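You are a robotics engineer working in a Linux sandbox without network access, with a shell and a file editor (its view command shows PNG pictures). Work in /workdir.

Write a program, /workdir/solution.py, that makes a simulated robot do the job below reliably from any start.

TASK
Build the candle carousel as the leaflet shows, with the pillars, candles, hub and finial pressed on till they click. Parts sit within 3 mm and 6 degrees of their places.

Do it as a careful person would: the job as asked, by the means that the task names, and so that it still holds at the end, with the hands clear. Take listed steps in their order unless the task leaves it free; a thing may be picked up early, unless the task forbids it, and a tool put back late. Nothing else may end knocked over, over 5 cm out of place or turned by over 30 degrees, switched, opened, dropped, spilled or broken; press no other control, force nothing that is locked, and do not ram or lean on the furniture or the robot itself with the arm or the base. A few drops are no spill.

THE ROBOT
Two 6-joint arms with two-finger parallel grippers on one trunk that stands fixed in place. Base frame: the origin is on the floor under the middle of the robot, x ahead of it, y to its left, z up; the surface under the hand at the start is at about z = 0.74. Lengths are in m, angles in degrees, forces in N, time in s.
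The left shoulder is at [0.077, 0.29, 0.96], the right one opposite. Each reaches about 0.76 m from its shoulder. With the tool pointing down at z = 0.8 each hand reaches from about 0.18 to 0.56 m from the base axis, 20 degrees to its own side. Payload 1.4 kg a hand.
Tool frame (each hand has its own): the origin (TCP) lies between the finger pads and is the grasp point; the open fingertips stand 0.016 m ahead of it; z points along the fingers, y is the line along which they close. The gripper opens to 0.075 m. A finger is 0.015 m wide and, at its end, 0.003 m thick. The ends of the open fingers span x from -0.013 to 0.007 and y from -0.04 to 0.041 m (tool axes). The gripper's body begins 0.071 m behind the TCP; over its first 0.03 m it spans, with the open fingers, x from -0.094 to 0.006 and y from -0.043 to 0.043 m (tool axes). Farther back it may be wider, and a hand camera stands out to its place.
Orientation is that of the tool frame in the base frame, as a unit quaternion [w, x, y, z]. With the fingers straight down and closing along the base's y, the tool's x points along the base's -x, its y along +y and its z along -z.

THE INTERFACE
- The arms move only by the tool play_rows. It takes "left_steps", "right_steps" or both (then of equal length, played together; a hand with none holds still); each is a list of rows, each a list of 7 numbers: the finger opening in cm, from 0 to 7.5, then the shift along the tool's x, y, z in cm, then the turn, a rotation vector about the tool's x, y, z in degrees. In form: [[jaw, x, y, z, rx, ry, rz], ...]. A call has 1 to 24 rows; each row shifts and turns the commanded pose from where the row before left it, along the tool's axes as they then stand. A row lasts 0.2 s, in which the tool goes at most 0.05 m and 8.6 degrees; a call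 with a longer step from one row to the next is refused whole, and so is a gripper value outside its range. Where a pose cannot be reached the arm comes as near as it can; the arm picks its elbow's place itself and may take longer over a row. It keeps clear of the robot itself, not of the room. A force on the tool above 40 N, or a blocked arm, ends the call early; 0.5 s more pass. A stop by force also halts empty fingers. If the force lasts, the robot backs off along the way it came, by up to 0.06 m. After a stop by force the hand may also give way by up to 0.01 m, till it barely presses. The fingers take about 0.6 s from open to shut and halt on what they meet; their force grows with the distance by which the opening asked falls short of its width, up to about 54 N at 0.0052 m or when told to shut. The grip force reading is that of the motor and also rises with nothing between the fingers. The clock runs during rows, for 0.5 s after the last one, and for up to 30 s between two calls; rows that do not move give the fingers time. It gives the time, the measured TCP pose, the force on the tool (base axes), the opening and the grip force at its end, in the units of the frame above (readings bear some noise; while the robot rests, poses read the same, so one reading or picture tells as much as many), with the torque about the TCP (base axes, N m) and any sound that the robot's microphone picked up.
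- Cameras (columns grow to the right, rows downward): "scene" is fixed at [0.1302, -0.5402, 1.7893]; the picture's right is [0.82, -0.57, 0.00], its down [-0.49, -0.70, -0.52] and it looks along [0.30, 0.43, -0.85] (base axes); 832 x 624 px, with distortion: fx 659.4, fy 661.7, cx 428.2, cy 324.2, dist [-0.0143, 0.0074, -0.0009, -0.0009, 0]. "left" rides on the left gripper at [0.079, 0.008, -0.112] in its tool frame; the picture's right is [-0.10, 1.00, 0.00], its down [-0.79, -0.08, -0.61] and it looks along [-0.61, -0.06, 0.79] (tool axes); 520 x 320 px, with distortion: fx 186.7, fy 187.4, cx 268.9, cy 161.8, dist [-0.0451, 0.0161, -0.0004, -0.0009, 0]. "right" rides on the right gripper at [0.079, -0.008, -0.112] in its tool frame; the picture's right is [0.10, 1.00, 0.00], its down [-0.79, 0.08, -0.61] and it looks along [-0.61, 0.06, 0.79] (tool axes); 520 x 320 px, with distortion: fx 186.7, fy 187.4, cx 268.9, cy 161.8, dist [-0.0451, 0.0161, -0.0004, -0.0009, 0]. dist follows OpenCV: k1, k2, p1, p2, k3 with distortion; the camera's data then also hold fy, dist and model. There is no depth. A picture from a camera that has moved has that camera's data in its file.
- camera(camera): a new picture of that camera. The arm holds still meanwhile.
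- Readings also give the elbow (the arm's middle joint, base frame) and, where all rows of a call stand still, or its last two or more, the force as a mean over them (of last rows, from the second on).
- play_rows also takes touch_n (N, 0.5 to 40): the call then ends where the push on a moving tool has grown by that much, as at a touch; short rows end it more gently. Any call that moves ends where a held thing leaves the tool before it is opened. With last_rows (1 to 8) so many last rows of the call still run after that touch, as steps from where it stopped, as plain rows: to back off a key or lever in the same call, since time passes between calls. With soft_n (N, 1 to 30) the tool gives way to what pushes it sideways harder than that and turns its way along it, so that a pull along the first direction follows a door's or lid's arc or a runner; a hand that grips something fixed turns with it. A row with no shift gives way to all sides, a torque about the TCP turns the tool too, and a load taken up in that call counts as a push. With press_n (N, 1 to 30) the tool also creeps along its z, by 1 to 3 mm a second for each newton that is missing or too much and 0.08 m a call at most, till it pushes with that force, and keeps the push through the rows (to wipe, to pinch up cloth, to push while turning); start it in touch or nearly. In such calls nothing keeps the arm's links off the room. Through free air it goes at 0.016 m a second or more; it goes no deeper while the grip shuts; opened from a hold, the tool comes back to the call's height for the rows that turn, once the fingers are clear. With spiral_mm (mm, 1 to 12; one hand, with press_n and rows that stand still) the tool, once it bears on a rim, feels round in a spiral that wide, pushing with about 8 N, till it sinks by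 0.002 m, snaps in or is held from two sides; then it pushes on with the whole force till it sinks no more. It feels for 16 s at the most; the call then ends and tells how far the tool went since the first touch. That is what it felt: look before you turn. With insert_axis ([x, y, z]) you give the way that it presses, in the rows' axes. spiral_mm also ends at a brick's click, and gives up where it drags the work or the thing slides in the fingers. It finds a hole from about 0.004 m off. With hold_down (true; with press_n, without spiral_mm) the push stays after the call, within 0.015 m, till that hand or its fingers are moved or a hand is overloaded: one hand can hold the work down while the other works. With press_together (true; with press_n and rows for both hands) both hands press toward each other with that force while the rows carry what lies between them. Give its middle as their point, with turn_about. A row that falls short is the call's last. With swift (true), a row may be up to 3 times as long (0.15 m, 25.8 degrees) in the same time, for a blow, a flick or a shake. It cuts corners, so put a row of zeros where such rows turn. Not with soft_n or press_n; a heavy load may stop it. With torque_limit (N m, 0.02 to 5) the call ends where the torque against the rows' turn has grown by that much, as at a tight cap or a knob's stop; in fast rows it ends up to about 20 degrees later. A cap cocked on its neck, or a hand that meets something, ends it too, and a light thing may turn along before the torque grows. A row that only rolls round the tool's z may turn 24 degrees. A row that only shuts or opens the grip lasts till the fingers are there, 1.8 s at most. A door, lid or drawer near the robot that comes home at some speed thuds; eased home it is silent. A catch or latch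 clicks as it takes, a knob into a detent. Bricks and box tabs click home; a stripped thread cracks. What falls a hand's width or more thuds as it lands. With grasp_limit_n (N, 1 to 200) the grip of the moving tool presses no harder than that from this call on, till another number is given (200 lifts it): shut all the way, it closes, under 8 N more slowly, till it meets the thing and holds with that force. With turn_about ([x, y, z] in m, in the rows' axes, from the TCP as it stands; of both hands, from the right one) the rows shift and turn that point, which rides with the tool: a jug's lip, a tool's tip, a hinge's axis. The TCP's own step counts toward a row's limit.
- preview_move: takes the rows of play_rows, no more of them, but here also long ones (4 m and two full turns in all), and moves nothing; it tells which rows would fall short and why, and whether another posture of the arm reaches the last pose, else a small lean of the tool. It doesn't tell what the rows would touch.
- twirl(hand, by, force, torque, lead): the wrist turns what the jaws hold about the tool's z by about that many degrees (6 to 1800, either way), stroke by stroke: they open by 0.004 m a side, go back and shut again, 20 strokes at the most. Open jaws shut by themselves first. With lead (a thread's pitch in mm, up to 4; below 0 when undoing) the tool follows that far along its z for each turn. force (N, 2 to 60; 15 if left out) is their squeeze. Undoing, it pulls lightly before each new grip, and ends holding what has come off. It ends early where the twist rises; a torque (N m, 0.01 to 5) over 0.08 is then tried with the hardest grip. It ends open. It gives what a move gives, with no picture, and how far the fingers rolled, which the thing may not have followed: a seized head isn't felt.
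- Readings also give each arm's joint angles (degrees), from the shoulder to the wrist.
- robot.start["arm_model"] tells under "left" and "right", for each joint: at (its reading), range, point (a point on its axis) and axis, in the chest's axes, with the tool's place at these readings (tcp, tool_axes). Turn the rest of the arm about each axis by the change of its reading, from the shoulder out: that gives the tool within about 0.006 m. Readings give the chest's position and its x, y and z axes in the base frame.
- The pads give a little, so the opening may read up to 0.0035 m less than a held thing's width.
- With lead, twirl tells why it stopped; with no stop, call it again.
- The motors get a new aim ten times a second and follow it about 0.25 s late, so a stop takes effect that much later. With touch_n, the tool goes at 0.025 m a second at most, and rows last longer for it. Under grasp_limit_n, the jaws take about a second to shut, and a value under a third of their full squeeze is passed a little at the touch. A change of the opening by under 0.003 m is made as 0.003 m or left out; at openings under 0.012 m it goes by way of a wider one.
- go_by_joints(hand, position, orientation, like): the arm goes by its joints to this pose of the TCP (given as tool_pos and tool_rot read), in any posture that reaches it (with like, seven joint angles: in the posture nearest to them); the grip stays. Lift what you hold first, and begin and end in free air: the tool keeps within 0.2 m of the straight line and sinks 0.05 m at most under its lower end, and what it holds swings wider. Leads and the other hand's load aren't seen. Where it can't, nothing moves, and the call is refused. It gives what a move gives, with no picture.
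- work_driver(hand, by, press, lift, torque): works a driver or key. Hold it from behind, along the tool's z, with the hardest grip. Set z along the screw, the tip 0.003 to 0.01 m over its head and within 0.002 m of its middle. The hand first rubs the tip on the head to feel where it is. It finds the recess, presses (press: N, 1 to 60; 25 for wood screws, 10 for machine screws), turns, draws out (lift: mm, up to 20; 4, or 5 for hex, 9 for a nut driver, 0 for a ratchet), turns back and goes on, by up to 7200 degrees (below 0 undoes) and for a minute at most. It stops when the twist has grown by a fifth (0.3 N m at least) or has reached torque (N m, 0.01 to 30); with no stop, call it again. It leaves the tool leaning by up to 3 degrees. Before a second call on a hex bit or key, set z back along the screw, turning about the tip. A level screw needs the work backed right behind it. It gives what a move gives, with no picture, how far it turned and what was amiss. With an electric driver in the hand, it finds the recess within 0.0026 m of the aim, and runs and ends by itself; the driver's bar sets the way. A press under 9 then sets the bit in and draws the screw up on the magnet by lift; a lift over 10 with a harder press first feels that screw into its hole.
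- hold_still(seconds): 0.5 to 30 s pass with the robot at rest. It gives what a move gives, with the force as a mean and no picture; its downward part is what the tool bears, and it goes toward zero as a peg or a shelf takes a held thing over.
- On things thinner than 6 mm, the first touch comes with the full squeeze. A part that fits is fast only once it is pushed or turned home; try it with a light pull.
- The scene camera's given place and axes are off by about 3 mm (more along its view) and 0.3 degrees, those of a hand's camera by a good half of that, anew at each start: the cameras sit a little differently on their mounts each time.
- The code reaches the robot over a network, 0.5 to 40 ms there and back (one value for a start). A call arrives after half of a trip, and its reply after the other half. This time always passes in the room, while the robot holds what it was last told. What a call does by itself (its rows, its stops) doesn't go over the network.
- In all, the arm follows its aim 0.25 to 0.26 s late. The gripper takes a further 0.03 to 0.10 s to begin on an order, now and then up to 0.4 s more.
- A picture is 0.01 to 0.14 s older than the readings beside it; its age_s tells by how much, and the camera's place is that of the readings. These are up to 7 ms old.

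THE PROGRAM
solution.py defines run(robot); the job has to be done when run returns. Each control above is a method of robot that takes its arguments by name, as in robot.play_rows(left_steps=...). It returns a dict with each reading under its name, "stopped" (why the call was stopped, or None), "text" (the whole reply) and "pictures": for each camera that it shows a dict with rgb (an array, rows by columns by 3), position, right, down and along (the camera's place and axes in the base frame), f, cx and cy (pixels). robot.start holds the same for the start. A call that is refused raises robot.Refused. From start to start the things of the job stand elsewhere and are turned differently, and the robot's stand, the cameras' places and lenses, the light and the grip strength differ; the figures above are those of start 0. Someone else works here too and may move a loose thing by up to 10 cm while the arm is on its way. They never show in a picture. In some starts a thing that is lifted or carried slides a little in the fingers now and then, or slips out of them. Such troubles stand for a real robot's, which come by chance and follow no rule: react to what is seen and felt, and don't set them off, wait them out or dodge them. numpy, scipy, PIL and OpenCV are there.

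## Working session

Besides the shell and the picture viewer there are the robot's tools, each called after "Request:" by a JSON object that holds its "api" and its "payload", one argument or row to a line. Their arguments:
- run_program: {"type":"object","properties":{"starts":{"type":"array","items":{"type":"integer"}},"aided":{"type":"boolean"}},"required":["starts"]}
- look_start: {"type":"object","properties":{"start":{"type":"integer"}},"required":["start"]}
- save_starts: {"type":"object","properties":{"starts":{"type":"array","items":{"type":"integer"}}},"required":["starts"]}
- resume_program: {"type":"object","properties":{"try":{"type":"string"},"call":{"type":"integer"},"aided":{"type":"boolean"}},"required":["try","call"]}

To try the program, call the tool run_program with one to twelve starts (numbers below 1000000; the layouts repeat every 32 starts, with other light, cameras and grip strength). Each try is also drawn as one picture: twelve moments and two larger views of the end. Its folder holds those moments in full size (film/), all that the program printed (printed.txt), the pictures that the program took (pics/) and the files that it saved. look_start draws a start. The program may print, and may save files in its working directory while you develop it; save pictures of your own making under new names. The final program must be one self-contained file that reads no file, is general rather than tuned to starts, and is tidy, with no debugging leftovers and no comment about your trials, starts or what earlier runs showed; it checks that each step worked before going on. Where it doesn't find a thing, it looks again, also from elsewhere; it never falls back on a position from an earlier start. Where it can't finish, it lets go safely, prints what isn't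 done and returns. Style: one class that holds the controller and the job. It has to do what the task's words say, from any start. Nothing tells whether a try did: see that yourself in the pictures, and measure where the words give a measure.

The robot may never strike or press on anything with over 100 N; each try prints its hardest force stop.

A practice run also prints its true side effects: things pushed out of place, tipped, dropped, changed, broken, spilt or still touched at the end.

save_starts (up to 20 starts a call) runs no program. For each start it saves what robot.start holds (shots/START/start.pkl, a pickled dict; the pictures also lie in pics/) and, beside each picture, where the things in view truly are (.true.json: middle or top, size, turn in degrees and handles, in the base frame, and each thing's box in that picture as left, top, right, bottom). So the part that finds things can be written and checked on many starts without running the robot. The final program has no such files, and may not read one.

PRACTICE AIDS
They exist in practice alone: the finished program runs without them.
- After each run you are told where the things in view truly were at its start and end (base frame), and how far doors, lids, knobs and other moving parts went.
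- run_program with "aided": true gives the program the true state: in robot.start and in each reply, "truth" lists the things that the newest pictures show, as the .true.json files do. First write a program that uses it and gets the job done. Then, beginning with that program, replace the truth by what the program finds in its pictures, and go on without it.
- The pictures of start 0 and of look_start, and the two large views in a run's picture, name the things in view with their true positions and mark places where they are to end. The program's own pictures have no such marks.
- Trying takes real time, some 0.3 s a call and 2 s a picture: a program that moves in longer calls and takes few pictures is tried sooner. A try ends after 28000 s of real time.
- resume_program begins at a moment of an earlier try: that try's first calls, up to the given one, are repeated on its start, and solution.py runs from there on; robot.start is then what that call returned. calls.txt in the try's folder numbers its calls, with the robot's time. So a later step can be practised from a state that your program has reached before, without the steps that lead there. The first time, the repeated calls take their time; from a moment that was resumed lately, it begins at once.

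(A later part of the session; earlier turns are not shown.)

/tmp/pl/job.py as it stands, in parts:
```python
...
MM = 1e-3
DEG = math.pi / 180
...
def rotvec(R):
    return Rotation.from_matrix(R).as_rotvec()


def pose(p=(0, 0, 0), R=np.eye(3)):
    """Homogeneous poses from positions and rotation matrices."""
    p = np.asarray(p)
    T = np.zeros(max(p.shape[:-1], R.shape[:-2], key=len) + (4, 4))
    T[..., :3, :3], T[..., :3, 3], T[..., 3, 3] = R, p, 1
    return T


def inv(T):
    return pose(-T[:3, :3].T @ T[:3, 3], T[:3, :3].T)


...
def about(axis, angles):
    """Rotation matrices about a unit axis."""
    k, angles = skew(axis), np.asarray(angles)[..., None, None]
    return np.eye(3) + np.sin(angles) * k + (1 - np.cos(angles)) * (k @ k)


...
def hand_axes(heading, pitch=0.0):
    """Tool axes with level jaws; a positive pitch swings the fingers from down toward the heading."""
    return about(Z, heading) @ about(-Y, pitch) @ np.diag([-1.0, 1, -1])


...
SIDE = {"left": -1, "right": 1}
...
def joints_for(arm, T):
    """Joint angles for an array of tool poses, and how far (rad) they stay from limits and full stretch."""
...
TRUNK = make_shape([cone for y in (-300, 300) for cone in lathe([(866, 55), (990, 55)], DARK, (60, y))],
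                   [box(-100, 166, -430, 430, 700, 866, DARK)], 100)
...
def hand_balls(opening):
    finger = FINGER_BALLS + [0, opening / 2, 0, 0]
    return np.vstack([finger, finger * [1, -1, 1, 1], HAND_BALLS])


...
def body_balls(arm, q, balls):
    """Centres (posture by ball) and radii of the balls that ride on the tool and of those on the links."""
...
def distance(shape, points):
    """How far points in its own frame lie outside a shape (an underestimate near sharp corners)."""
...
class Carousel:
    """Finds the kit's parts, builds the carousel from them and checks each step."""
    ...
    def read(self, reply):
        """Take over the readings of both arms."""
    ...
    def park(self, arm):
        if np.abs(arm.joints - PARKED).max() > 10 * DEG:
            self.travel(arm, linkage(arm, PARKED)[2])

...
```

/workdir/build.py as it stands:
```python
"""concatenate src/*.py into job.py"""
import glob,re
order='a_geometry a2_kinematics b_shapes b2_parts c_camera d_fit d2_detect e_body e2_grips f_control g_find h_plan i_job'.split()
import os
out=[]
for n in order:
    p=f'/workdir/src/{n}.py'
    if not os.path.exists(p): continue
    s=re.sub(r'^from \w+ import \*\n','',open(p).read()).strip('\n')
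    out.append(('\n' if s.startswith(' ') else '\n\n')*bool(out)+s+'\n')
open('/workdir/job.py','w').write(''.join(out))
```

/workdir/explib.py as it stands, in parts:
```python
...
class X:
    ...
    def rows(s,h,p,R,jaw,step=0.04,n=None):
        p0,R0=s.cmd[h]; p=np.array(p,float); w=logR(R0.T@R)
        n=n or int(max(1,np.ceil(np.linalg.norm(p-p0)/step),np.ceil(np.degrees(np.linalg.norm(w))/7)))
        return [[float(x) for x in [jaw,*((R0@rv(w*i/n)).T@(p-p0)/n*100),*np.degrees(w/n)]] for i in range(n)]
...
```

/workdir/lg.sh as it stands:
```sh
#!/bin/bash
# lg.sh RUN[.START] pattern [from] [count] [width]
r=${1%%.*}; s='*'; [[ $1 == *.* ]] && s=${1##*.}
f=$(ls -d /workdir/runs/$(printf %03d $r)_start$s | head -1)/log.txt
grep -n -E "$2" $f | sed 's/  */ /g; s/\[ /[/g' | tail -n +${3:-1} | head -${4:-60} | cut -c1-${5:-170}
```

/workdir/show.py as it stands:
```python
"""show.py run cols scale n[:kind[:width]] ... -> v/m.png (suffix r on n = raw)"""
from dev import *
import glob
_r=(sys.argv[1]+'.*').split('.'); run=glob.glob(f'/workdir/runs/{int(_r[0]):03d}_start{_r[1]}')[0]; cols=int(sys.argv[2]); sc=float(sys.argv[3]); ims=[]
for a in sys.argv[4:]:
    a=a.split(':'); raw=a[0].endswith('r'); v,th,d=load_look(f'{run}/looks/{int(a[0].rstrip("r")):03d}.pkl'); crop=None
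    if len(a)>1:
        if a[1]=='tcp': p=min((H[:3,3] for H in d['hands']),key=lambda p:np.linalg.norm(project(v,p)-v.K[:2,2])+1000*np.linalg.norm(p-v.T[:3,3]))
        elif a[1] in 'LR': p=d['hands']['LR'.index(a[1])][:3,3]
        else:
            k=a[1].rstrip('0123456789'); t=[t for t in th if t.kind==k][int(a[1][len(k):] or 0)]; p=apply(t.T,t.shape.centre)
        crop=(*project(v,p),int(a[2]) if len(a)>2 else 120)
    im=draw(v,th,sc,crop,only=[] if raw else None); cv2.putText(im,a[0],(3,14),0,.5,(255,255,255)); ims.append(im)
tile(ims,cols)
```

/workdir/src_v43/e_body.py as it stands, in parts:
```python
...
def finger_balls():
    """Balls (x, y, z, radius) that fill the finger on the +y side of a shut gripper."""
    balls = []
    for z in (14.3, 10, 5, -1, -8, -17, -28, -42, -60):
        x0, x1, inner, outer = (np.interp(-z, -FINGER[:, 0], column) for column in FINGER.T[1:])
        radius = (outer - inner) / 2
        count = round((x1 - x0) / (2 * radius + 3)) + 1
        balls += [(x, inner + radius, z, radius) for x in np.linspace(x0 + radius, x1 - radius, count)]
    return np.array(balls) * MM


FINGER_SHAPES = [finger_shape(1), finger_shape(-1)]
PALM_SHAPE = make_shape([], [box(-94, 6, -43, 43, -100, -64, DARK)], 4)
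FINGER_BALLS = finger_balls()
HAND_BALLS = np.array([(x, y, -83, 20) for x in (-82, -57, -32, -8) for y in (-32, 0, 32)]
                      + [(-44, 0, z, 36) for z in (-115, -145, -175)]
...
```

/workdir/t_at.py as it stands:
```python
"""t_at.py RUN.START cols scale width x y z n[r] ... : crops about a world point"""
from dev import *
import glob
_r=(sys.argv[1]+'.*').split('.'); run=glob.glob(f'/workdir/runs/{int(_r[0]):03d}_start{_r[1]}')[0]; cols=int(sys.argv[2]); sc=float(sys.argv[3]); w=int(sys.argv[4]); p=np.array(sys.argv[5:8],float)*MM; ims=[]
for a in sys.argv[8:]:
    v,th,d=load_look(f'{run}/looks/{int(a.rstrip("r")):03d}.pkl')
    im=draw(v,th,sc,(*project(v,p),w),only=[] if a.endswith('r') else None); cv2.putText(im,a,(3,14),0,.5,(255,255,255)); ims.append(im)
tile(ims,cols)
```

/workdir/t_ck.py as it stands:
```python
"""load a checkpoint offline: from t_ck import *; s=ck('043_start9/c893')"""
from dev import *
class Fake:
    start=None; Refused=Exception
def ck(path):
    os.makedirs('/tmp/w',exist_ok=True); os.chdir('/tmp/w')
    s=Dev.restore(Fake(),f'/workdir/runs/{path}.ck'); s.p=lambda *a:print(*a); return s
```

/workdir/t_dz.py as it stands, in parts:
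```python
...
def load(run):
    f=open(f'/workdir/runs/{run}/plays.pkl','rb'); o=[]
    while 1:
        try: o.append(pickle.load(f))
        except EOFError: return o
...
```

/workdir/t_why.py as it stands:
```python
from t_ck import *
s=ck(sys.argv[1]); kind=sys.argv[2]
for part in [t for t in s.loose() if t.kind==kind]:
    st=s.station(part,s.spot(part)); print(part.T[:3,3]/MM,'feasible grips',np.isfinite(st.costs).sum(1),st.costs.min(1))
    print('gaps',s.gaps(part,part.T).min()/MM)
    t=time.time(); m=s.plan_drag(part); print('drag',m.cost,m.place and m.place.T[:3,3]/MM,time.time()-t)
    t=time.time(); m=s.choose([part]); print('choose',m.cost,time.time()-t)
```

View /workdir/v/m.png

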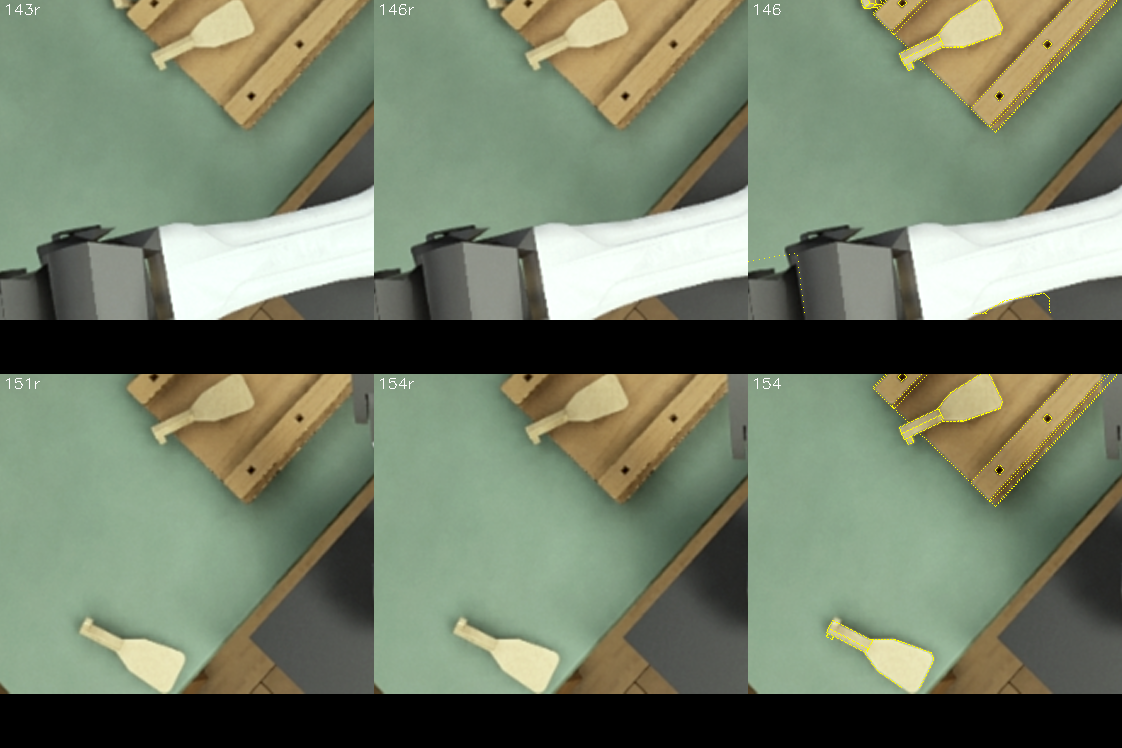

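```bash
cd /workdir && ./lg.sh 43.11 'POKE|pop|HELD|TROUBLE|MOVE vane|DRAG|REPRESS|snap' 8 50 165; echo; ./lg.sh 43.13 'MOVE vane|TROUBLE|RELEASED vane' 1 30 150
```

```text
405:[572] MOVE vane left cost 1.5 from [487.5 311.9 751.6] to hub [447.6 3.2 960.3] grip [21. 0. 5.4] [-0.5 0. -0.9] 
429:[612] MOVE vane left cost 1.2 from [417.7 210.7 760.1] to hub [440.2 -13.6 960.3] grip [21. 0. 5.4] [-0.6 0. -0.8] 
451:[644] POKE vane 60 cost 0.2
459:[658] MOVE vane left cost 3.0 from [671.5 340.1 751.3] to hub [450.2 3.8 960.3] grip [21. 0. 5.4] [-0.6 0.2 -0.7] askew
483:[691] POKE vane 60 cost 0.2
491:[706] MOVE vane left cost 3.1 from [701.6 52.2 752. ] to hub [452.7 4.4 960.3] grip [21. 0. 5.4] [-0.6 0. -0.8] 
527:[767] POKE vane 60 cost 0.2
535:[784] MOVE vane left cost 4.2 from [184.6 571.3 747.7] to hub [454.1 5.3 960.4] grip [21. 0. 5.4] [-0.5 0.2 -0.8] askew
540:[795] HELD UP stopped in row 1 (left hand): the force on the tool passed its limit at 40 N (the readings are from after the stop); the commanded pose is now the 
541:[795] TROUBLE the left arm was held up
547:[795] MOVE vane left cost 5.5 from [184.5 571.5 747.4] to hub [454.2 5.1 960.4] grip [21. 0. 5.4] [-0.5 0.2 -0.8] askew
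580:[848] MOVE vane left cost 12.1 from [177.9 289.8 749.5] to table [393.8 439.5 752.3] grip [21. 0. 5.4] [-0.3 0.5 -0.8] 
588:[864] TROUBLE the vane is not between the jaws
603:[871] DRAG vane left [171.1 293. 751.4] [171.1 173. 751.4] [-0.2 -0. -1. ]
628:[907] MOVE vane left cost 11.9 from [174.7 280.2 750.6] to table [393.8 439.5 752.3] grip [21. 0. 5.4] [-0.3 0.5 -0.8] 
629:[907] HELD UP None left hand out of reach, approached as far as the arm can: row 18 (row 18: the arm would meet the robot's body; short by 0.004 m and 2.0 degree
630:[907] TROUBLE the left arm was held up
636:[907] MOVE vane left cost 13.0 from [174.7 280.2 750.6] to table [393.8 439.5 752.3] grip [21. 0. 5.4] [-0.3 0.5 -0.8] 
642:[927] TROUBLE the vane is not between the jaws
657:[935] MOVE vane left cost 11.4 from [174.1 281. 752.4] to table [393.8 439.5 752.3] grip [21. 0. 5.4] [-0.3 0.5 -0.8] 
658:[935] HELD UP None left hand out of reach, approached as far as the arm can: row 14 (row 14: the arm would meet the robot's body; short by 0.004 m and 0.0 degree
659:[935] TROUBLE the left arm was held up
665:[935] MOVE vane left cost 13.9 from [174.3 281. 752.4] to table [393.8 439.5 752.3] grip [21. 0. 5.4] [-0.3 0.5 -0.8] 
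671:[955] TROUBLE the vane is not between the jaws
699:[1007] MOVE vane left cost 13.4 from [175.6 281. 752.4] to table [393.8 439.5 752.3] grip [21. 0. 5.4] [-0.3 0.5 -0.8] 
700:[1007] HELD UP None left hand out of reach, approached as far as the arm can: row 17 (row 17: the arm would meet the robot's body; short by 0.01 m and 2.0 degree
701:[1007] TROUBLE the left arm was held up
707:[1007] MOVE vane left cost 12.8 from [175.6 281. 752.4] to table [395.1 526.5 752.3] grip [34. 0. 5.4] [-0.2 0.5 -0.8] 
729:[1042] POKE vane -60 cost -0.7
737:[1061] POKE vane -60 cost -0.5
747:[1078] POKE vane 15 cost -0.8
755:[1095] MOVE vane left cost 4.1 from [417.7 529.2 752.5] to hub [473. -26.4 960.3] grip [34. 0. 5.4] [0.6 0.2 -0.7] askew
762:[1110] HELD UP stopped in row 1 (left hand): the force on the tool passed its limit at 40 N (the readings are from after the stop); the commanded pose is now the
763:[1110] TROUBLE the left arm was held up
768:[1110] MOVE vane left cost 2.2 from [417.9 529.2 752.3] to hub [473.1 -26.6 960.3] grip [21. 0. 5.4] [0.6 0.2 -0.7] askew
775:[1117] HELD UP stopped in row 1 (left hand): the force on the tool passed its limit at 40 N (the readings are from after the stop); the commanded pose is now the
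776:[1117] TROUBLE the left arm was held up
782:[1117] POKE vane -15 cost -0.5
784:[1133] play l 5 at [418.1 -2.1 996. ] w 8.9 heard: pop, pop, pop
792:[1137] REPRESS pillar [532.7 -14.5 747.2] 7 3 3 -0.2
795:[1167] play r 23 {'pressing': True} at [518.6 -14.9 913.3] w 0.0 heard: snap
802:[1169] REPRESS pillar [425. 52. 747.5] 8 3 2 -0.1
804:[1183] play l 6 at [435.2 49.7 955.9] w 8.9 heard: pop
815:[1194] REPRESS pillar [425.2 -75. 747.9] 8 4 3 -0.2
818:[1224] play r 23 {'pressing': True} at [420.8 -80.6 904.6] w 0.0 heard: snap
825:[1226] REPRESS pillar [539.5 -18. 747.1] 9 4 2 -0.2

434:[674] TROUBLE the right arm was held up
466:[736] MOVE vane left cost 2.5 from [526.9 328.1 752.3] to hub [440.9 41.1 961.2] grip [21. 0. 5.4] [0.6 0.2 -0.7] askew
483:[764] RELEASED vane 0.89/68 [0.5 0.1 0.1] tilt 2.3
488:[764] MOVE vane left cost 2.7 from [598.1 470.3 752.2] to hub [409.9 62. 961.3] grip [21. 0. 5.4] [-0.3 0.2 -0.9] askew
505:[801] RELEASED vane 0.94/197 [0.4 -0. 0.7] tilt 1.7
510:[801] MOVE vane left cost 2.9 from [497.1 236.1 752.4] to hub [423.7 32.8 961. ] grip [21. 0. 5.4] [0.6 0.2 -0.7] askew
527:[834] RELEASED vane 0.90/64 [0.5 -0.1 -0. ] tilt 2.2
532:[834] MOVE vane left cost 3.0 from [340.1 505.6 752.1] to hub [441.8 59. 960.9] grip [21. 0. 5.4] [0.6 0.2 -0.7] askew
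549:[868] RELEASED vane 0.62/60 [0.3 0.1 0.6] tilt 1.3
554:[868] MOVE vane left cost 4.3 from [286.4 349.7 765.8] to hub [427.2 70.4 960.8] grip [21. 0. 5.4] [-0.3 0. -0.9] 
571:[905] RELEASED vane 0.86/110 [0.2 -0.1 -0.7] tilt 1.2
576:[905] MOVE vane left cost 11.3 from [215.2 288.5 752.5] to table [345.8 504.6 752.3] grip [21. 0. 5.4] [0. 0.5 -0.9] 
649:[1120] TROUBLE the vane would not go in
664:[1137] RELEASED vane 0.89/102 [0.2 -0.2 0.1] tilt 1.5
666:[1137] MOVE vane left cost 5.3 from [286.3 349.9 765.5] to hub [409.6 44.8 960.6] grip [21. 0. 5.4] [-0.3 0. -0.9] 
685:[1171] RELEASED vane 0.99/77 [0. 0.2 -1.3] tilt 0.9
```

```bash
cd /workdir && sed -n '577,600p;645,664p' runs/043_start13/log.txt | sed 's/  */ /g; s/\[ /[/g' | cut -c1-200; echo; sed -n '535,560p;768,792p' runs/043_start11/log.txt | sed 's/  */ /g; s/\[ /[/g' | cut -c1-250
```

```text
[913] LOOK 170 left moved [-1.4 0.3 0.6 -0. 0.1 0.1] 0.94s 
[913] confirm vane 0.94/89 True [-0. -0. -0.] [0. 0. -0.]
[915] LOOK 171 left moved [-0.6 0.4 0.5 -0.2 -0. 0.1] 0.98s 
[915] near 0.71/91
[916] shut 9.1 13.8 [1.9 -0.5 0.8]
[918] LOOK 172 left moved [-0. 0.1 0.4 0. -0.1 0.1] 0.44s vane 0.88/45
[918] load 0.88/45
[923] LOOK 173 left moved [-0.1 1. 0.2 -0.2 -0.1 0.2] 2.10s vane 0.99/31
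[923] load 0.99/31
[923] LOOK 174 scene moved [0. -0. -0. 0. 0. 0.] 2.46s pill 0.43/28
[926] LOOK 175 left moved [0.2 -0.2 0. -0.1 0.1 0. ] 1.50s vane 0.97/35
[926] load 0.97/35
[934] down 12 -0.4,0.1,3.0/0.0 0.4,-0.3,1.2/0.0 0.7,0.1,-0.6/0.0 0.7,-0.0,-1.1/0.0 1.3,0.1,-1.3/2.3 1.3,-0.2,-1.5/4.6
[937] LOOK 176 scene moved [0. -0. -0. 0. -0. 0.] 1.58s pill 0.53/29
[937] LOOK 177 scene moved [0. -0. -0. 0. 0. 0.] 0.91s pill 0.43/29
[937] LOOK 178 left moved [-0. 0.5 -0.4 0.1 -0. -0. ] 0.98s vane 1.00/33
[937] load 1.00/33
[948] down 13 -0.4,0.2,3.2/0.0 0.4,0.1,2.1/0.0 1.5,0.1,0.3/0.0 1.4,-0.2,0.0/0.0 1.6,-0.0,-0.7/2.3 1.5,-0.0,-0.7/2.3 1.4,-0.0,-1.6/4.6 1.1,0.9,-2.0/4.6
[951] LOOK 179 left moved [0.1 -0. 0.3 -0.1 0. 0. ] 1.13s vane 1.00/32
[951] load 1.00/32
[958] down 10 0.4,0.7,2.3/0.0 1.7,0.1,0.8/0.0 1.8,0.0,0.5/0.0 2.8,-0.4,0.1/2.3 2.9,0.4,-0.4/4.6
[960] LOOK 180 left moved [0.1 0.2 -0. -0. -0.1 -0. ] 1.35s vane 0.97/34
[960] load 0.97/34
[969] down 13 -1.8,0.6,3.3/0.0 -0.2,0.3,2.8/0.0 0.6,0.7,0.3/0.0 0.8,0.1,-0.0/0.0 0.9,-0.8,-0.8/2.3 0.8,-0.6,-0.8/2.3 1.0,-1.0,-1.1/4.5
[1107] down 12 0.4,0.5,2.5/0.0 0.4,0.5,1.3/0.0 0.6,0.6,1.2/0.0 1.9,1.2,0.9/2.3 2.0,0.4,0.6/4.6
[1109] LOOK 200 left moved [0. 0.9 -0.1 -0. 0. 0.2] 1.56s vane 1.00/33
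[1109] load 1.00/33
[1118] down 12 1.9,0.1,2.7/0.0 1.4,0.3,2.7/0.0 -0.5,0.1,2.2/0.0 1.6,0.4,0.8/2.3 1.2,0.2,1.0/1.1 1.6,0.4,0.6/3.4
[1120] TROUBLE the vane would not go in

[1120] CHECKPOINT c955 call 955 real 1174 robot 604
[1120] STEP vane
[1121] LOOK 201 left moved [0. -0.2 -0.5 -0.1 -0.1 -0.1] 0.87s vane 0.99/33
[1121] load 0.99/33
[1123] LOOK 202 left moved [-0. 0.8 0.3 0. 0.1 0.2] 1.05s vane 0.94/32
[1123] load 0.94/32
[1123] LOOK 203 scene moved [0. -0. -0. 0. -0. 0.] 0.99s pill 0.43/28
[1125] LOOK 204 left moved [0.1 -0.3 0.1 -0. 0. -0.1] 0.77s vane 0.99/33
[1125] load 0.99/33
[1133] down 11 0.1,-0.2,2.5/0.0 1.2,0.3,0.4/0.0 1.6,0.5,-0.3/0.0 1.2,-0.3,-0.0/0.0 1.0,-0.7,-3.8/2.3 0.9,-0.1,-7.3/1.2 0.1,-0.1,-10.2/0.6
[1133] home [0.1 -0.1 1.8] [-0.1 0.4 -0.1] soft 1.5
[1134] push 1 [0.5 -0.6 -0.3] 0
[1137] LOOK 205 left moved [0.2 0.4 -0.3 -0. -0. 0.2] 1.63s 
[1137] RELEASED vane 0.89/102 [0.2 -0.2 0.1] tilt 1.5

[784] MOVE vane left cost 4.2 from [184.6 571.3 747.7] to hub [454.1 5.3 960.4] grip [21. 0. 5.4] [-0.5 0.2 -0.8] askew
[791] LOOK 153 left moved [-0.4 -0.5 1.5 0.1 0.2 -0.1] 0.47s 
[791] confirm vane 0.77/160 True [-0. 0.1 -0.3] [0.1 -0.3 0.1]
[793] LOOK 154 left moved [0.3 -0.3 0.5 -0. -0. -0.1] 0.74s 
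[793] near 0.69/169
[795] HELD UP stopped in row 1 (left hand): the force on the tool passed its limit at 40 N (the readings are from after the stop); the commanded pose is now the measured one stops so far: 1, the hardest at 40 N | stopped in row 1 (left hand): the for
[795] TROUBLE the left arm was held up

[795] CHECKPOINT c580 call 580 real 923 robot 441
[795] STEP vane
[795] LOOK 155 scene moved [0. -0. 0. 0. 0. 0.] 0.66s cand 0.45/17 vane 0.45/44
[795] DOUBT vane 0.45/44 0.38 0.57 [184.5 571.5 747.4]
[795] MOVE vane left cost 5.5 from [184.5 571.5 747.4] to hub [454.2 5.1 960.4] grip [21. 0. 5.4] [-0.5 0.2 -0.8] askew
[799] LOOK 156 left moved [-1. -0.9 0.3 -0.1 0.2 -0.3] 0.35s 
[799] confirm vane 0.79/156 True [-0.1 0. -0. ] [0. -0. 0.2]
[801] LOOK 157 left moved [0.7 -1.1 0.2 0. 0.1 -0.2] 0.40s 
[801] near 0.70/167
[807] shut 8.9 9.8 [-2. 1.9 -0.3]
[808] LOOK 158 left moved [-0. -0. -0. -0. -0. 0.] 0.46s vane 0.74/142
[808] load 0.74/142
[815] LOOK 159 left moved [0.4 0.8 0.6 0. -0.1 0.3] 1.91s turn 0.45/23 vane 0.68/133
[815] load 0.68/133
[815] LOOK 160 scene moved [0. -0. -0. 0. 0. 0.] 1.04s 
[815] DOUBT tray 0.59/317 0.72 1.00 [368.8 286.6 740. ]
[815] SIGHT tray 0.77 was 0.59 [368.7 286.6 740. ] False [-0.1 -0. -0. ]
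[818] LOOK 161 left moved [0.1 0. 0.3 0. -0.1 -0.1] 1.07s turn 0.46/25 vane 0.70/130
[1110] MOVE vane left cost 2.2 from [417.9 529.2 752.3] to hub [473.1 -26.6 960.3] grip [21. 0. 5.4] [0.6 0.2 -0.7] askew
[1114] LOOK 224 left moved [-1. -0.3 -0.3 -0.1 0.1 0.1] 0.17s vane 0.51/84
[1114] DOUBT vane 0.51/84 0.77 0.99 [418. 529.2 752.3]
[1114] SIGHT vane 0.89 was 0.51 [418.1 527.4 752.7] False [0.1 -1.8 0.4]
[1114] confirm vane 0.51/84 True [0.2 -1.6 0.5] [-0. -0.2 -3.1]
[1116] LOOK 225 left moved [0.6 -0. -0. 0. -0. 0. ] 0.34s 
[1116] near 0.66/73
[1117] HELD UP stopped in row 1 (left hand): the force on the tool passed its limit at 40 N (the readings are from after the stop); the commanded pose is now the measured one stops so far: 3, the hardest at 40 N | stopped in row 1 (left hand): the fo
[1117] TROUBLE the left arm was held up

[1117] CHECKPOINT c773 call 773 real 1329 robot 609
[1117] STEP vane
[1117] LOOK 226 scene moved [0. -0. 0. 0. 0. -0.] 0.97s yoke 0.51/85 hub 0.50/55
[1117] DOUBT vane 0.19/12 0.04 0.16 [417.9 528. 752.5]
[1117] POKE vane -15 cost -0.5
[1129] LOOK 227 left moved [-1.2 -2. 0.9 0.1 -0. 0. ] 0.69s tree 0.39/21 yoke 0.48/161
[1133] play l 5 at [418.1 -2.1 996. ] w 8.9 heard: pop, pop, pop
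[1137] pick turntable [0. 0. 0. 0. -0. 21.] 0 313 309
[1137] LOOK 228 left moved [-0.2 -1.3 0.7 0.1 0.1 -0. ] 1.36s tree 0.54/37 yoke 0.55/207 vane 0.20/42 hub 0.50/87

[1137] CHECKPOINT c782 call 782 real 1362 robot 632
[1137] STEP vane
[1137] LOOK 229 scene moved [0. -0. 0. 0. 0. 0.] 0.78s vane 0.00/77
[1137] DOUBT vane 0.00/77 -1.00 1.00 [417.9 528. 752.5]
[1137] REPRESS pillar [532.7 -14.5 747.2] 7 3 3 -0.2
```

```bash
cd /workdir && export OMP_NUM_THREADS=1 && python3 show.py 43.13 3 3.3 175:tcp:110 175r:tcp:110 204:tcp:110 176:L:110 176r:L:110 203:L:110; grep -n '"tray"' -B1 -A4 src/b2_parts.py | cut -c1-200; grep -n "SOCKETS\b" -A5 src/d2_detect.py | head -12
```

```text
31-        "block": make_shape(round_hole(28.3, 4.5), [box(-40, 40, -40, 40, 0, 28.3, TAN)], 3),
32:        "tray": make_shape([], [box(-95.5, 95.5, -105.5, 105.5, 0, 6, TAN)] + rails
33-                           + [square_hole(24.3, 3.6, pose((*at, 0))) for at in TRAY_HOLES], 3),
34-        "turntable": make_shape(turntable, spacing=2),
35-        "tree": make_shape(lathe([(0, 3.5, BROWN), (8.6, 3.5), (8.6, 12.9), (19.7, 12.9), (26.5, 8.5), (26.5, 10.8),
36-                                  (35.5, 10.8), (42.6, 4.6), (42.6, 7.8), (63.5, 0.3)], GREEN)),
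39:SOCKETS = {kind: [("rack", pose(np.array([x, y, z]) * MM)) for x in rows for y in RACK_COLUMNS]
40-           for kind, rows, z in (("pillar", (-55, 55), 10), ("tree", (-55, 55), 10.7), ("candle", (0,), 6))}
41:SOCKETS["turntable"] = [("block", pose(Z * 4.5 * MM))]
42:SOCKETS["vane"] = [("tray", pose(np.array([*at, 24.3]) * MM) @ spin(a)) for at in TRAY_HOLES for a in ALL_ROUND[::6]]
43-
44-
45-def sunflower(count):
46-    """Points spread evenly over a disc of radius 1."""
47-    steps = np.arange(count) + 0.5
--
58:    solids = [(shape, pose())] + [(SHAPES["candle"], at) for name, at in SOCKETS["candle"] if name == kind]
59-    for k, toward in enumerate(DIRECTIONS):
```

View /workdir/v/m.png

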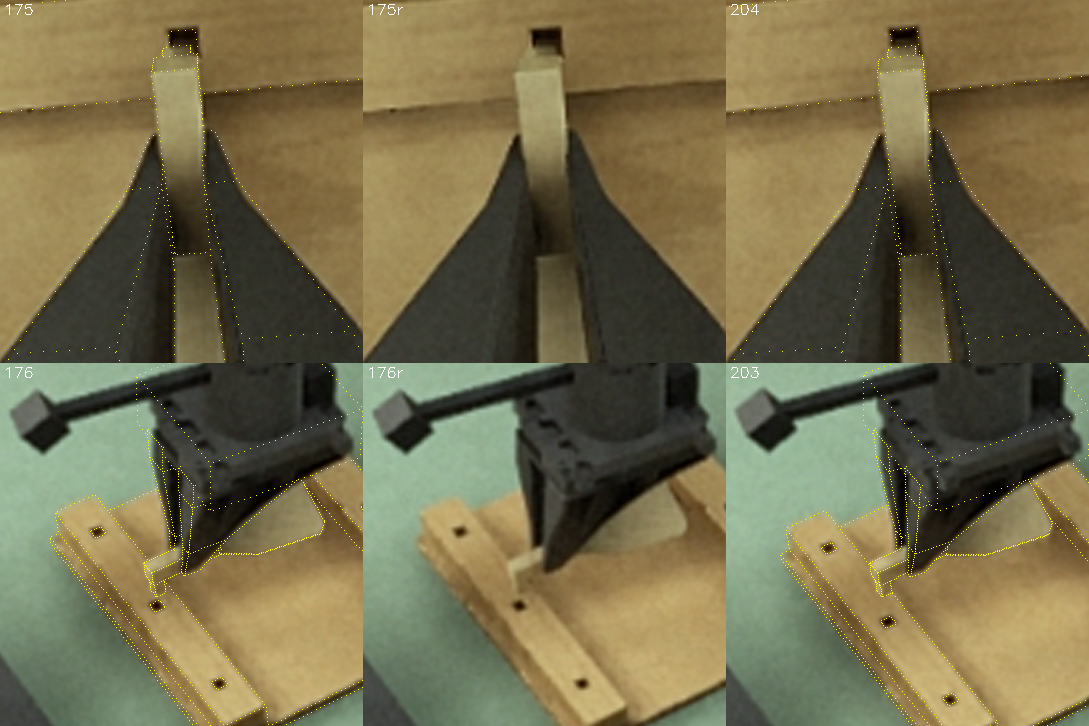

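```bash
cd /workdir
cat sol_dev.py; cat > exp_trunk.py <<'E'
import sys; sys.path.insert(0,'/workdir')
from dev import *
def run(robot):
    s=Carousel(robot); rng=np.random.default_rng(1); out=[]
    for arm in s.arms: s.park(arm)
    t0=time.time()
    for n in range(2600):
        arm=s.arms[n%2]; side=-SIDE[arm.name]
        while True:
            p=np.array([rng.uniform(.13,.30),side*rng.uniform(-.1,.55),rng.uniform(.745,.9)])
            T=pose(p,hand_axes(rng.uniform(-np.pi,np.pi),rng.uniform(-1.0,1.0))@about(Z,rng.uniform(-1,1)*rng.integers(2)))
            q,sl=joints_for(arm,T)
            if sl<5*DEG: continue
            c,r=body_balls(arm,q[None],hand_balls(.03))
            g=distance(TRUNK,c[0])-r
            if -0.06<g.min()<0.04 and (c[0,:,2]-r).min()>.735: break
        A=pose((.33,side*.33,1.0),hand_axes(side*0.0,0)); rows=[]; cmd=arm.command
        for G in (A,pose((.12,0,.05))@T,T):
            st=inv(cmd)@G; rows.append(np.r_[3,100*st[:3,3],rotvec(st[:3,:3])/DEG].round(2).tolist()); cmd=G
        try: r=robot.preview_move(**{arm.name+'_steps':rows})['text']
        except robot.Refused as e: r='REF '+str(e)
        out.append((arm.name,arm.foot,T,r))
        if time.time()-t0>400: break
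    pickle.dump(out,open('/workdir/trunk.pkl','wb'))
E
cp exp_trunk.py solution.py
```

```text
import sys; sys.path.insert(0,'/workdir')
import os
os.environ['OMP_NUM_THREADS']=os.environ['OPENBLAS_NUM_THREADS']='1'
from dev import *
import traceback
RESUME=None
def run(robot):
    if RESUME: s=Dev.restore(robot,'/workdir/runs/'+RESUME); s.survey=lambda:None
    else: s=Dev(robot)
    s.verbose=False; import job; job.print=lambda *a: None if a[0]=='Setback:' else print(*a)
    try: s.run()
    except Halt as h: print('HALT',h)
    except Exception: s.p(traceback.format_exc()); print(traceback.format_exc()[-300:])
    print('real %.0fs robot %.0fs clicks %d'%(time.time()-s.t0,s.t,s.snaps-s.pops))
```

Request:
{"api": "run_program", "payload": {
  "starts": [0],
  "aided": true
}}

```text
start 0: the program ran to its end; ended at 77 s after 2602 calls; force stops 0; side effects: none; picture: runs/044_start0/film.png
truly, at the start (base frame, m): carousel base middle [0.504, 0.101, 0.756], turned -93.0 degrees; turntable middle [0.311, -0.35, 0.83], turned -70.0 degrees; fir tree middle [0.485, -0.121, 0.771], turned -172.0 degrees; fir tree middle [0.272, 0.006, 0.771], turned 43.0 degrees; fir tree middle [0.299, -0.045, 0.771], turned -175.0 degrees; three-armed yoke middle [0.622, -0.37, 0.752], turned -167.0 degrees; vane middle [0.405, 0.566, 0.747], turned 64.0 degrees; vane middle [0.381, 0.321, 0.752], turned 61.0 degrees; vane middle [0.593, 0.293, 0.747], turned 10.0 degrees; vane middle [0.642, 0.541, 0.747], turned -177.0 degrees; vane middle [0.54, 0.39, 0.767], turned 0.0 degrees; vane middle [0.705, 0.375, 0.747], turned -95.0 degrees; pillar middle [0.428, -0.088, 0.825], turned -92.0 degrees; candle middle [0.373, -0.086, 0.783], turned -92.0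 degrees; pillar middle [0.426, -0.14, 0.825], turned -92.0 degrees; candle middle [0.371, -0.138, 0.783], turned -92.0 degrees
truly, at the end (base frame, m): carousel base middle [0.504, 0.101, 0.756], turned -93.0 degrees; turntable middle [0.311, -0.35, 0.83], turned -70.0 degrees; fir tree middle [0.485, -0.121, 0.771], turned -172.0 degrees; fir tree middle [0.272, 0.006, 0.771], turned 43.0 degrees; fir tree middle [0.299, -0.045, 0.771], turned -175.0 degrees; three-armed yoke middle [0.622, -0.37, 0.752], turned -167.0 degrees; vane middle [0.405, 0.566, 0.747], turned 64.0 degrees; vane middle [0.381, 0.321, 0.752], turned 61.0 degrees; vane middle [0.593, 0.293, 0.747], turned 10.0 degrees; vane middle [0.642, 0.541, 0.747], turned -177.0 degrees; vane middle [0.54, 0.39, 0.767], turned 0.0 degrees; vane middle [0.705, 0.375, 0.747], turned -95.0 degrees; pillar middle [0.428, -0.088, 0.825], turned -92.0 degrees; candle middle [0.373, -0.086, 0.783], turned -92.0 degrees; pillar middle [0.426, -0.14, 0.825], turned -92.0 degrees; candle middle [0.371, -0.138, 0.783], turned -92.0 degrees
```

```bash
cd /workdir && cp sol_dev.py solution.py && export OMP_NUM_THREADS=1 && python3 - <<'E'
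import pickle,re,collections
d=pickle.load(open('trunk.pkl','rb'))
c=collections.Counter(re.sub(r'[-\d.]+','#',x[3])[:170] for x in d)
for k,v in c.most_common(8): print(v,k)
print([x[3] for x in d if 'body' in x[3]][0])
E
```

```text
1133 every row is in reach
374 left hand would fall short: row # (row #: the arm would meet the robot's body; short by # m and # degrees; no clear posture reaches the last pose from here)
339 right hand would fall short: row # (row #: the arm would meet the robot's body; short by # m and # degrees; no clear posture reaches the last pose from here)
211 right hand would fall short: row # (row #: the arm would meet the robot's body; short by # m and # degrees; no clear posture reaches the last pose from here; it does with
197 left hand would fall short: row # (row #: the arm would meet the robot's body; short by # m and # degrees; no clear posture reaches the last pose from here; it does with 
55 left hand would fall short: row #, # (row #: joint # at its end (# is at the shoulder); short by # m and # degrees; no clear posture reaches the last pose from here)
49 right hand would fall short: row #, # (row #: joint # at its end (# is at the shoulder); short by # m and # degrees; another posture of the arm reaches the last pose)
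48 right hand would fall short: row #, # (row #: joint # at its end (# is at the shoulder); short by # m and # degrees; no clear posture reaches the last pose from here)
left hand would fall short: row 3 (row 3: the arm would meet the robot's body; short by 0.023 m and 0.0 degrees; no clear posture reaches the last pose from here)
```

```bash
cd /workdir && export OMP_NUM_THREADS=1 && cat > t_trunk.py <<'E'
from dev import *
from types import SimpleNamespace as NS
from scipy.optimize import minimize
d=[x for x in pickle.load(open('trunk.pkl','rb')) if x[3].startswith('every') or 'row 3 (row 3: the arm would meet' in x[3]]
bad=np.array([not x[3].startswith('every') for x in d]); C=[]
for name,foot,T,_ in d:
    arm=NS(name=name,foot=foot); c,r=body_balls(arm,joints_for(arm,T)[0][None],hand_balls(.03)); C.append(c[0])
C=np.array(C); Ts=np.array([x[2] for x in d])
g=(distance(TRUNK,C.reshape(-1,3)).reshape(len(C),-1)-r)
print(len(d),bad.sum(),d[0][1],d[1][1])
for lo in range(-60,40,10):
    m=(g.min(1)/MM>=lo)&(g.min(1)/MM<lo+10); print(lo,m.sum(),'%.2f'%bad[m].mean())
def gapf(p):
    x1,z0,z1,y1,cr=p*MM
    o=np.stack([C[...,0]-x1,np.abs(C[...,1])-y1,np.maximum(C[...,2]-z1,z0-C[...,2])],-1)
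    db=np.linalg.norm(np.maximum(o,0),axis=-1)+np.minimum(o.max(-1),0)
    dc=np.maximum(np.hypot(C[...,0]-.06,np.abs(C[...,1])-.3)-cr,np.maximum(C[...,2]-.99,z1-C[...,2]))
    return (np.minimum(db,dc)-r)
def loss(p,w=1):
    s=gapf(p).min(1)/MM; return np.mean(np.where(bad,w,1)*np.logaddexp(0,np.where(bad,s,-s)/2))
res=minimize(loss,[166,780,866,430,55],method='Nelder-Mead',options=dict(maxfev=600)); print(res.x,res.fun)
G=gapf(res.x); s=G.min(1)/MM
for lo in range(-20,30,5):
    m=(s>=lo)&(s<lo+5); print(lo,m.sum(),'%.2f'%bad[m].mean())
nb=len(hand_balls(.03)); B=np.vstack([hand_balls(.03),np.zeros((8,4))])
for k in np.argsort(-s*bad)[:12]:
    j=G[k].argmin(); print('%.0f'%s[k],Ts[k,:3,3]/MM,Ts[k,:3,2].round(2),B[j]/MM if j<nb else 'link%d'%(j-nb),C[k,j]/MM,d[k][3].split('short by')[1][:9])
E
python3 t_trunk.py
```

```text
2258 1125 [0.1 0.3 0.9] [0.1 0.3 0.9]
-60 105 1.00
-50 139 1.00
-40 198 1.00
-30 205 0.97
-20 226 0.84
-10 280 0.63
0 316 0.32
10 287 0.05
20 256 0.00
30 246 0.00
[175.2 805.  854.5 440.3  49.2] 0.3188013018883036
-20 118 0.94
-15 138 0.86
-10 126 0.78
-5 128 0.70
0 131 0.51
5 140 0.16
10 118 0.05
15 146 0.02
20 132 0.00
25 117 0.00
18 [ 195.1 -488.6  816.5] [ 0.5  0.1 -0.9] [ -0.3  25.7 -42.    7. ] [ 171.8 -465.6  853.2]  0.006 m 
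18 [ 143.  -511.1  819. ] [ 0.3 -0.3 -0.9] [ -8.  32. -83.  20.] [ 129.9 -457.   888.8]  0.013 m 
16 [ 144.6 -474.8  799.3] [ 0.7  0.3 -0.7] [ -0.1 -18.3  -1.    3.3] [ 135.6 -458.9  799.9]  0.032 m 
15 [247.9  73.7 878.7] [ 0.4  0.5 -0.8] [-56.3 -25.7 -42.    7. ] [180.7  40.9 875.3]  0.004 m 
12 [ 181.6 -321.1  884.7] [ 0.2  0.5 -0.9] [ -5.8 -16.8  14.3   1.8] [ 166.7 -315.5  868.3]  0.004 m 
12 [ 214.8 -188.1  803.8] [-0.1  0.1 -1. ] [ -0.3  25.7 -42.    7. ] [ 193.9 -184.1  848.2]  0.004 m 
12 [ 143.8 -314.9  889.3] [-0.2 -0.2 -1. ] [  85.    0. -120.   27.] [ 106.6 -344.5 1028.5]  0.019 m 
11 [172.1 471.5 864.9] [ 0.3 -0.1 -0.9] [ 1.9 16.8 14.3  1.8] [172.2 453.4 852.1]  0.004 m 
10 [ 223.1 -321.8  810.8] [ 0.2 -0.3 -0.9] [ -0.5 -28.3 -60.    8.4] [ 188.8 -318.1  867.5]  0.005 m 
10 [243.1 282.  850.1] [ 0.3 -0.4 -0.9] [-82.  32. -83.  20.] [182.4 381.2 883.6]  0.007 m 
10 [171.6 207.8 881.2] [ 0.4  0.4 -0.8] [ -5.8 -16.8  14.3   1.8] [163.  222.7 866.3]  0.007 m 
10 [ 184.9 -183.5  888.9] [ 0.5 -0.5 -0.7] [-82.  32. -83.  20.] [  81.6 -120.8  884.3]  0.011 m 
```

```bash
cd /workdir && export OMP_NUM_THREADS=1 && python3 - <<'E'
import json,glob
import numpy as np
near=[]
for n in range(32):
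    f=glob.glob(f'/workdir/shots/{n}/pics/*scene*.true.json')[0]; d=json.load(open(f)); d=d if isinstance(d,list) else d['things']
    o=['%s(%d,%d)t%d'%(t['name'][:5],t['centre'][0]*1000,t['centre'][1]*1000,t.get('tilt',0)) for t in d if t['centre'][0]<.255 and abs(t['centre'][1])<.48]
    if o: print(n,*o)
E
cat topview.py | head -30; python3 topview.py 21 10 8
```

```text
1 fir t(223,-295)t0 vane(201,334)t31
5 fir t(227,80)t0 vane(248,428)t8
6 turnt(249,-380)t25 fir t(212,-134)t0 vane(222,130)t31
8 fir t(215,-84)t0 fir t(212,-282)t0 vane(203,335)t30
10 fir t(206,61)t0 fir t(187,-107)t100 vane(237,478)t31
11 vane(201,336)t30
13 fir t(240,73)t0 vane(227,329)t31
21 fir t(195,-278)t73 fir t(189,-378)t97 vane(190,241)t31
22 fir t(231,-12)t0 vane(254,242)t31
23 fir t(207,-153)t0 vane(246,265)t31
27 turnt(219,-403)t25 fir t(218,8)t0 fir t(226,-230)t0 vane(219,313)t44
28 fir t(247,30)t0 vane(202,300)t30
29 fir t(210,-356)t0 fir t(213,-106)t0 vane(240,314)t31
from dev import *
def top(W,table,S=420,extra=()):
    im=np.full((int(.85*S),int(1.45*S),3),70,np.uint8); px=lambda p:np.c_[(.8-p[:,1])*S,(.92-p[:,0])*S].astype(np.int32)
    cv2.rectangle(im,*[tuple(map(int,x)) for x in px(table)],(100,125,100),-1)
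    for y in(.3,-.3):
        for r in(.48,.65): cv2.circle(im,tuple(map(int,px(np.array([[.06,y]]))[0])),int(r*S),(130,130,130),1)
    for k,T in sorted(W,key=lambda w:w[0] not in('base','tray','rack','block','leaflet')):
        p=apply(T,SHAPES[k].edge_points); c=dict(vane=(150,230,255),tree=(0,255,0),finial=(0,255,255),hub=(0,0,255),candle=(80,80,255),pillar=(255,255,255),yoke=(30,60,160),turntable=(255,200,100)).get(k,(40,80,110))
        for u in px(p):
            if 0<=u[1]<im.shape[0] and 0<=u[0]<im.shape[1]: im[u[1],u[0]]=c
    return im
if __name__=='__main__':
    ims=[]
    for n in sys.argv[1:]:
        W,t=pickle.load(open(f'data/w{n}.pkl','rb')); im=top(W,t,330); cv2.putText(im,n,(3,14),0,.5,(255,255,255)); ims.append(im)
    tile(ims,4)
```

View /workdir/v/m.png

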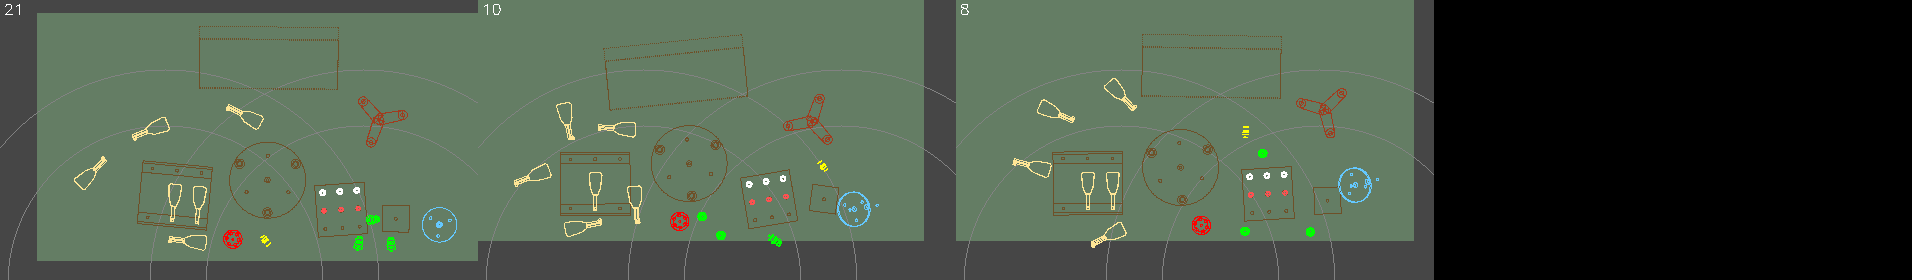

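```bash
cd /workdir && export OMP_NUM_THREADS=1 && python3 - <<'E'
import re
p='src/e_body.py'; s=open(p).read()
s=s.replace('''    return np.array(balls) * MM


FINGER_SHAPES''','''    return np.array(balls + [(-84, 14, -66, 16)]) * MM


FINGER_SHAPES''')
s=s.replace('''HAND_BALLS = np.array([(x, y, -83, 20) for x in (-82, -57, -32, -8) for y in (-32, 0, 32)]''','''HAND_BALLS = np.array([(x, y, -84, 22) for x in (-82, -57, -32, -8) for y in (-33, -11, 11, 33)]''')
open(p,'w').write(s)
E
python3 build.py; python3 t_trunk.py | tail -24; cat t_plan.py
```

```text
30 224 0.00
[173.7 807.4 854.5 441.   47.5] 0.31547541219364134
-20 121 0.92
-15 151 0.85
-10 115 0.78
-5 135 0.70
0 117 0.49
5 140 0.18
10 120 0.07
15 144 0.01
20 143 0.00
25 103 0.00
18 [ 195.1 -488.6  816.5] [ 0.5  0.1 -0.9] [ -0.3  25.7 -42.    7. ] [ 171.8 -465.6  853.2]  0.006 m 
16 [ 143.  -511.1  819. ] [ 0.3 -0.3 -0.9] [ -8.  33. -84.  22.] [ 129.6 -455.8  889.5]  0.013 m 
13 [ 144.6 -474.8  799.3] [ 0.7  0.3 -0.7] [ -8. -33. -84.  22.] [  68.4 -476.4  848.3]  0.032 m 
13 [ 214.8 -188.1  803.8] [-0.1  0.1 -1. ] [ -0.3  25.7 -42.    7. ] [ 193.9 -184.1  848.2]  0.004 m 
12 [ 181.6 -321.1  884.7] [ 0.2  0.5 -0.9] [ -5.8 -16.8  14.3   1.8] [ 166.7 -315.5  868.3]  0.004 m 
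12 [ 223.1 -321.8  810.8] [ 0.2 -0.3 -0.9] [ -0.5 -28.3 -60.    8.4] [ 188.8 -318.1  867.5]  0.005 m 
12 [ 143.8 -314.9  889.3] [-0.2 -0.2 -1. ] [  85.    0. -120.   27.] [ 106.6 -344.5 1028.5]  0.019 m 
11 [213.7 124.  810.3] [-0.  0. -1.] [ -0.3  25.7 -42.    7. ] [191.7 136.1 852.7]  0.005 m 
11 [172.1 471.5 864.9] [ 0.3 -0.1 -0.9] [ 1.9 16.8 14.3  1.8] [172.2 453.4 852.1]  0.004 m 
10 [ 222.4 -317.3  830.8] [ 0.   0.1 -1. ] [-42.1 -23.1 -28.    5.7] [ 189.7 -354.5  855.8]  0.004 m 
10 [193.6 219.2 796.2] [-0.6 -0.6 -0.6] [-0.1 18.3 -1.   3.3] [182.  233.3 796.7]  0.009 m 
10 [171.6 207.8 881.2] [ 0.4  0.4 -0.8] [ -5.8 -16.8  14.3   1.8] [163.  222.7 866.3]  0.007 m 
"""offline planner test: t_plan.py starts"""
from dev import *
from mock import Mock
def world(n,seed=0):
    os.makedirs(f'/tmp/plan{os.getpid()}',exist_ok=True); os.chdir(f'/tmp/plan{os.getpid()}')
    s=Dev(Mock(n)); s.verbose=False; W,s.table=pickle.load(open(f'/workdir/data/w{n}.pkl','rb')); rng=np.random.default_rng(n+100*seed)
    for k,T in W:
        t=[x for x in s.kit if x.kind==k and x not in s.things][0]
        if k=='vane' and n==13 and T[0,3]>.75: continue
        s.assume(t,T,None,spread(1,1)); s.things.append(t)
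    for a in s.arms: a.hand.error[:6]=rng.normal(size=6)*ARM_SPREAD[:6]*.8; a.hand.error[16:19]=rng.normal(size=3)*.004
    return s,rng
def why(s,p,T,rise=None):
    g=GRIPS[p.kind]; tools=(T@spin(KEYED.get(p.kind,ALL_ROUND)))[:,None]@np.array([x.hold for x in g]); o=[]
    n=lambda sol,own=():sum(np.isfinite(s.rate(a,tools,JAWS[p.kind],sol,rise,own)).sum() for a in s.arms)
    base=n([]); o.append('at %s tilt %.0f yaw %.0f axis %.0f free %d own %d trunk %d'%(T[:3,3]/MM,tilt_of(T)/DEG,yaw_of(T)/DEG,math.atan2(T[1,2],T[0,2])/DEG,base,n([],[(p.shape,T)]),n([(TRUNK,pose())])))
    base=n([(TRUNK,pose())],[(p.shape,T)])
    for t in s.things:
        if t is not p:
            k=n([(TRUNK,pose()),(t.shape,t.T)],[(p.shape,T)])
            if k<base*.8: o.append('%s%s %d'%(t.kind,'*'*bool(t.seat),k))
    return ' '.join(o)
def sim(n,seed=0,kinds=SEATS):
    s,rng=world(n,seed); out=[]; t0=time.time()
    for _ in range(4):
        m=s.clearing()
        if not m: break
        out.append("CLEAR-%s%.0f"%(m.part.kind,m.cost)+"d"*(m.grip is None)); s.assume(m.part,m.place.T,m.place.host,FIRM)
    for kind in SEATS:
        o=[]
        for _ in range(16):
            parts=[t for t in s.loose() if t.kind==kind]
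            if not parts: break
            m=s.choose(parts) if kind in kinds else Move()
            if m.part is None:
                p=parts[0]; seat=s.vacant(kind)[0]
                if kind in kinds:
                    d=s.plan_drag(p)
                    if d.arm: o.append('DRAG%s%.0f/%.0f'%(d.arm.name[0],d.cost,np.linalg.norm(d.place.T[:3,3]-p.T[:3,3])*100)); s.assume(p,d.place.T,None,FIRM); continue
                    ok=np.isfinite(s.station(p,Place(None,p.T)).costs).any(); o.append('FAIL-'+('seat' if ok else 'pick')+' ['+why(s,p,p.T)+']')
                s.assume(p,seat.T,seat.host,FIRM); p.seat=seat; continue
            if m.turn:
                k=s.plan_poke(POKED[kind],np.clip(m.turn,-POKE,POKE))
                tt=s.first('turntable'); s.assume(tt,tt.T@spin(m.turn),tt.parent,FIRM); o.append('t%.0f'%(m.turn/DEG)+('' if k.cost<2 else '(%.0f)'%k.cost if k.arm else 'NOPOKE'))
            seat=m.place in s.seats[kind]
            T=m.place.T if kind in KEYED else m.place.T@spin(rng.uniform(0,6.3))
            s.assume(m.part,T,m.place.host,FIRM); m.part.seat=m.place if seat else None
            o.append('%s%.0f'%(m.arm.name[0].upper(),m.cost)+('' if seat else '>'+(m.place.host.kind if m.place.host else 'tab'))+'~'*(m.grip.becomes is not None))
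        if kind in kinds: out.append(kind[:3]+':'+','.join(o))
    print(n,'%.0fs'%(time.time()-t0),' '.join(out),flush=True)
if __name__=='__main__':
    kinds=[a for a in sys.argv[1:] if not a.isdigit()] or SEATS
    for n in sys.argv[1:]:
        if n.isdigit(): sim(int(n),0,kinds)
```

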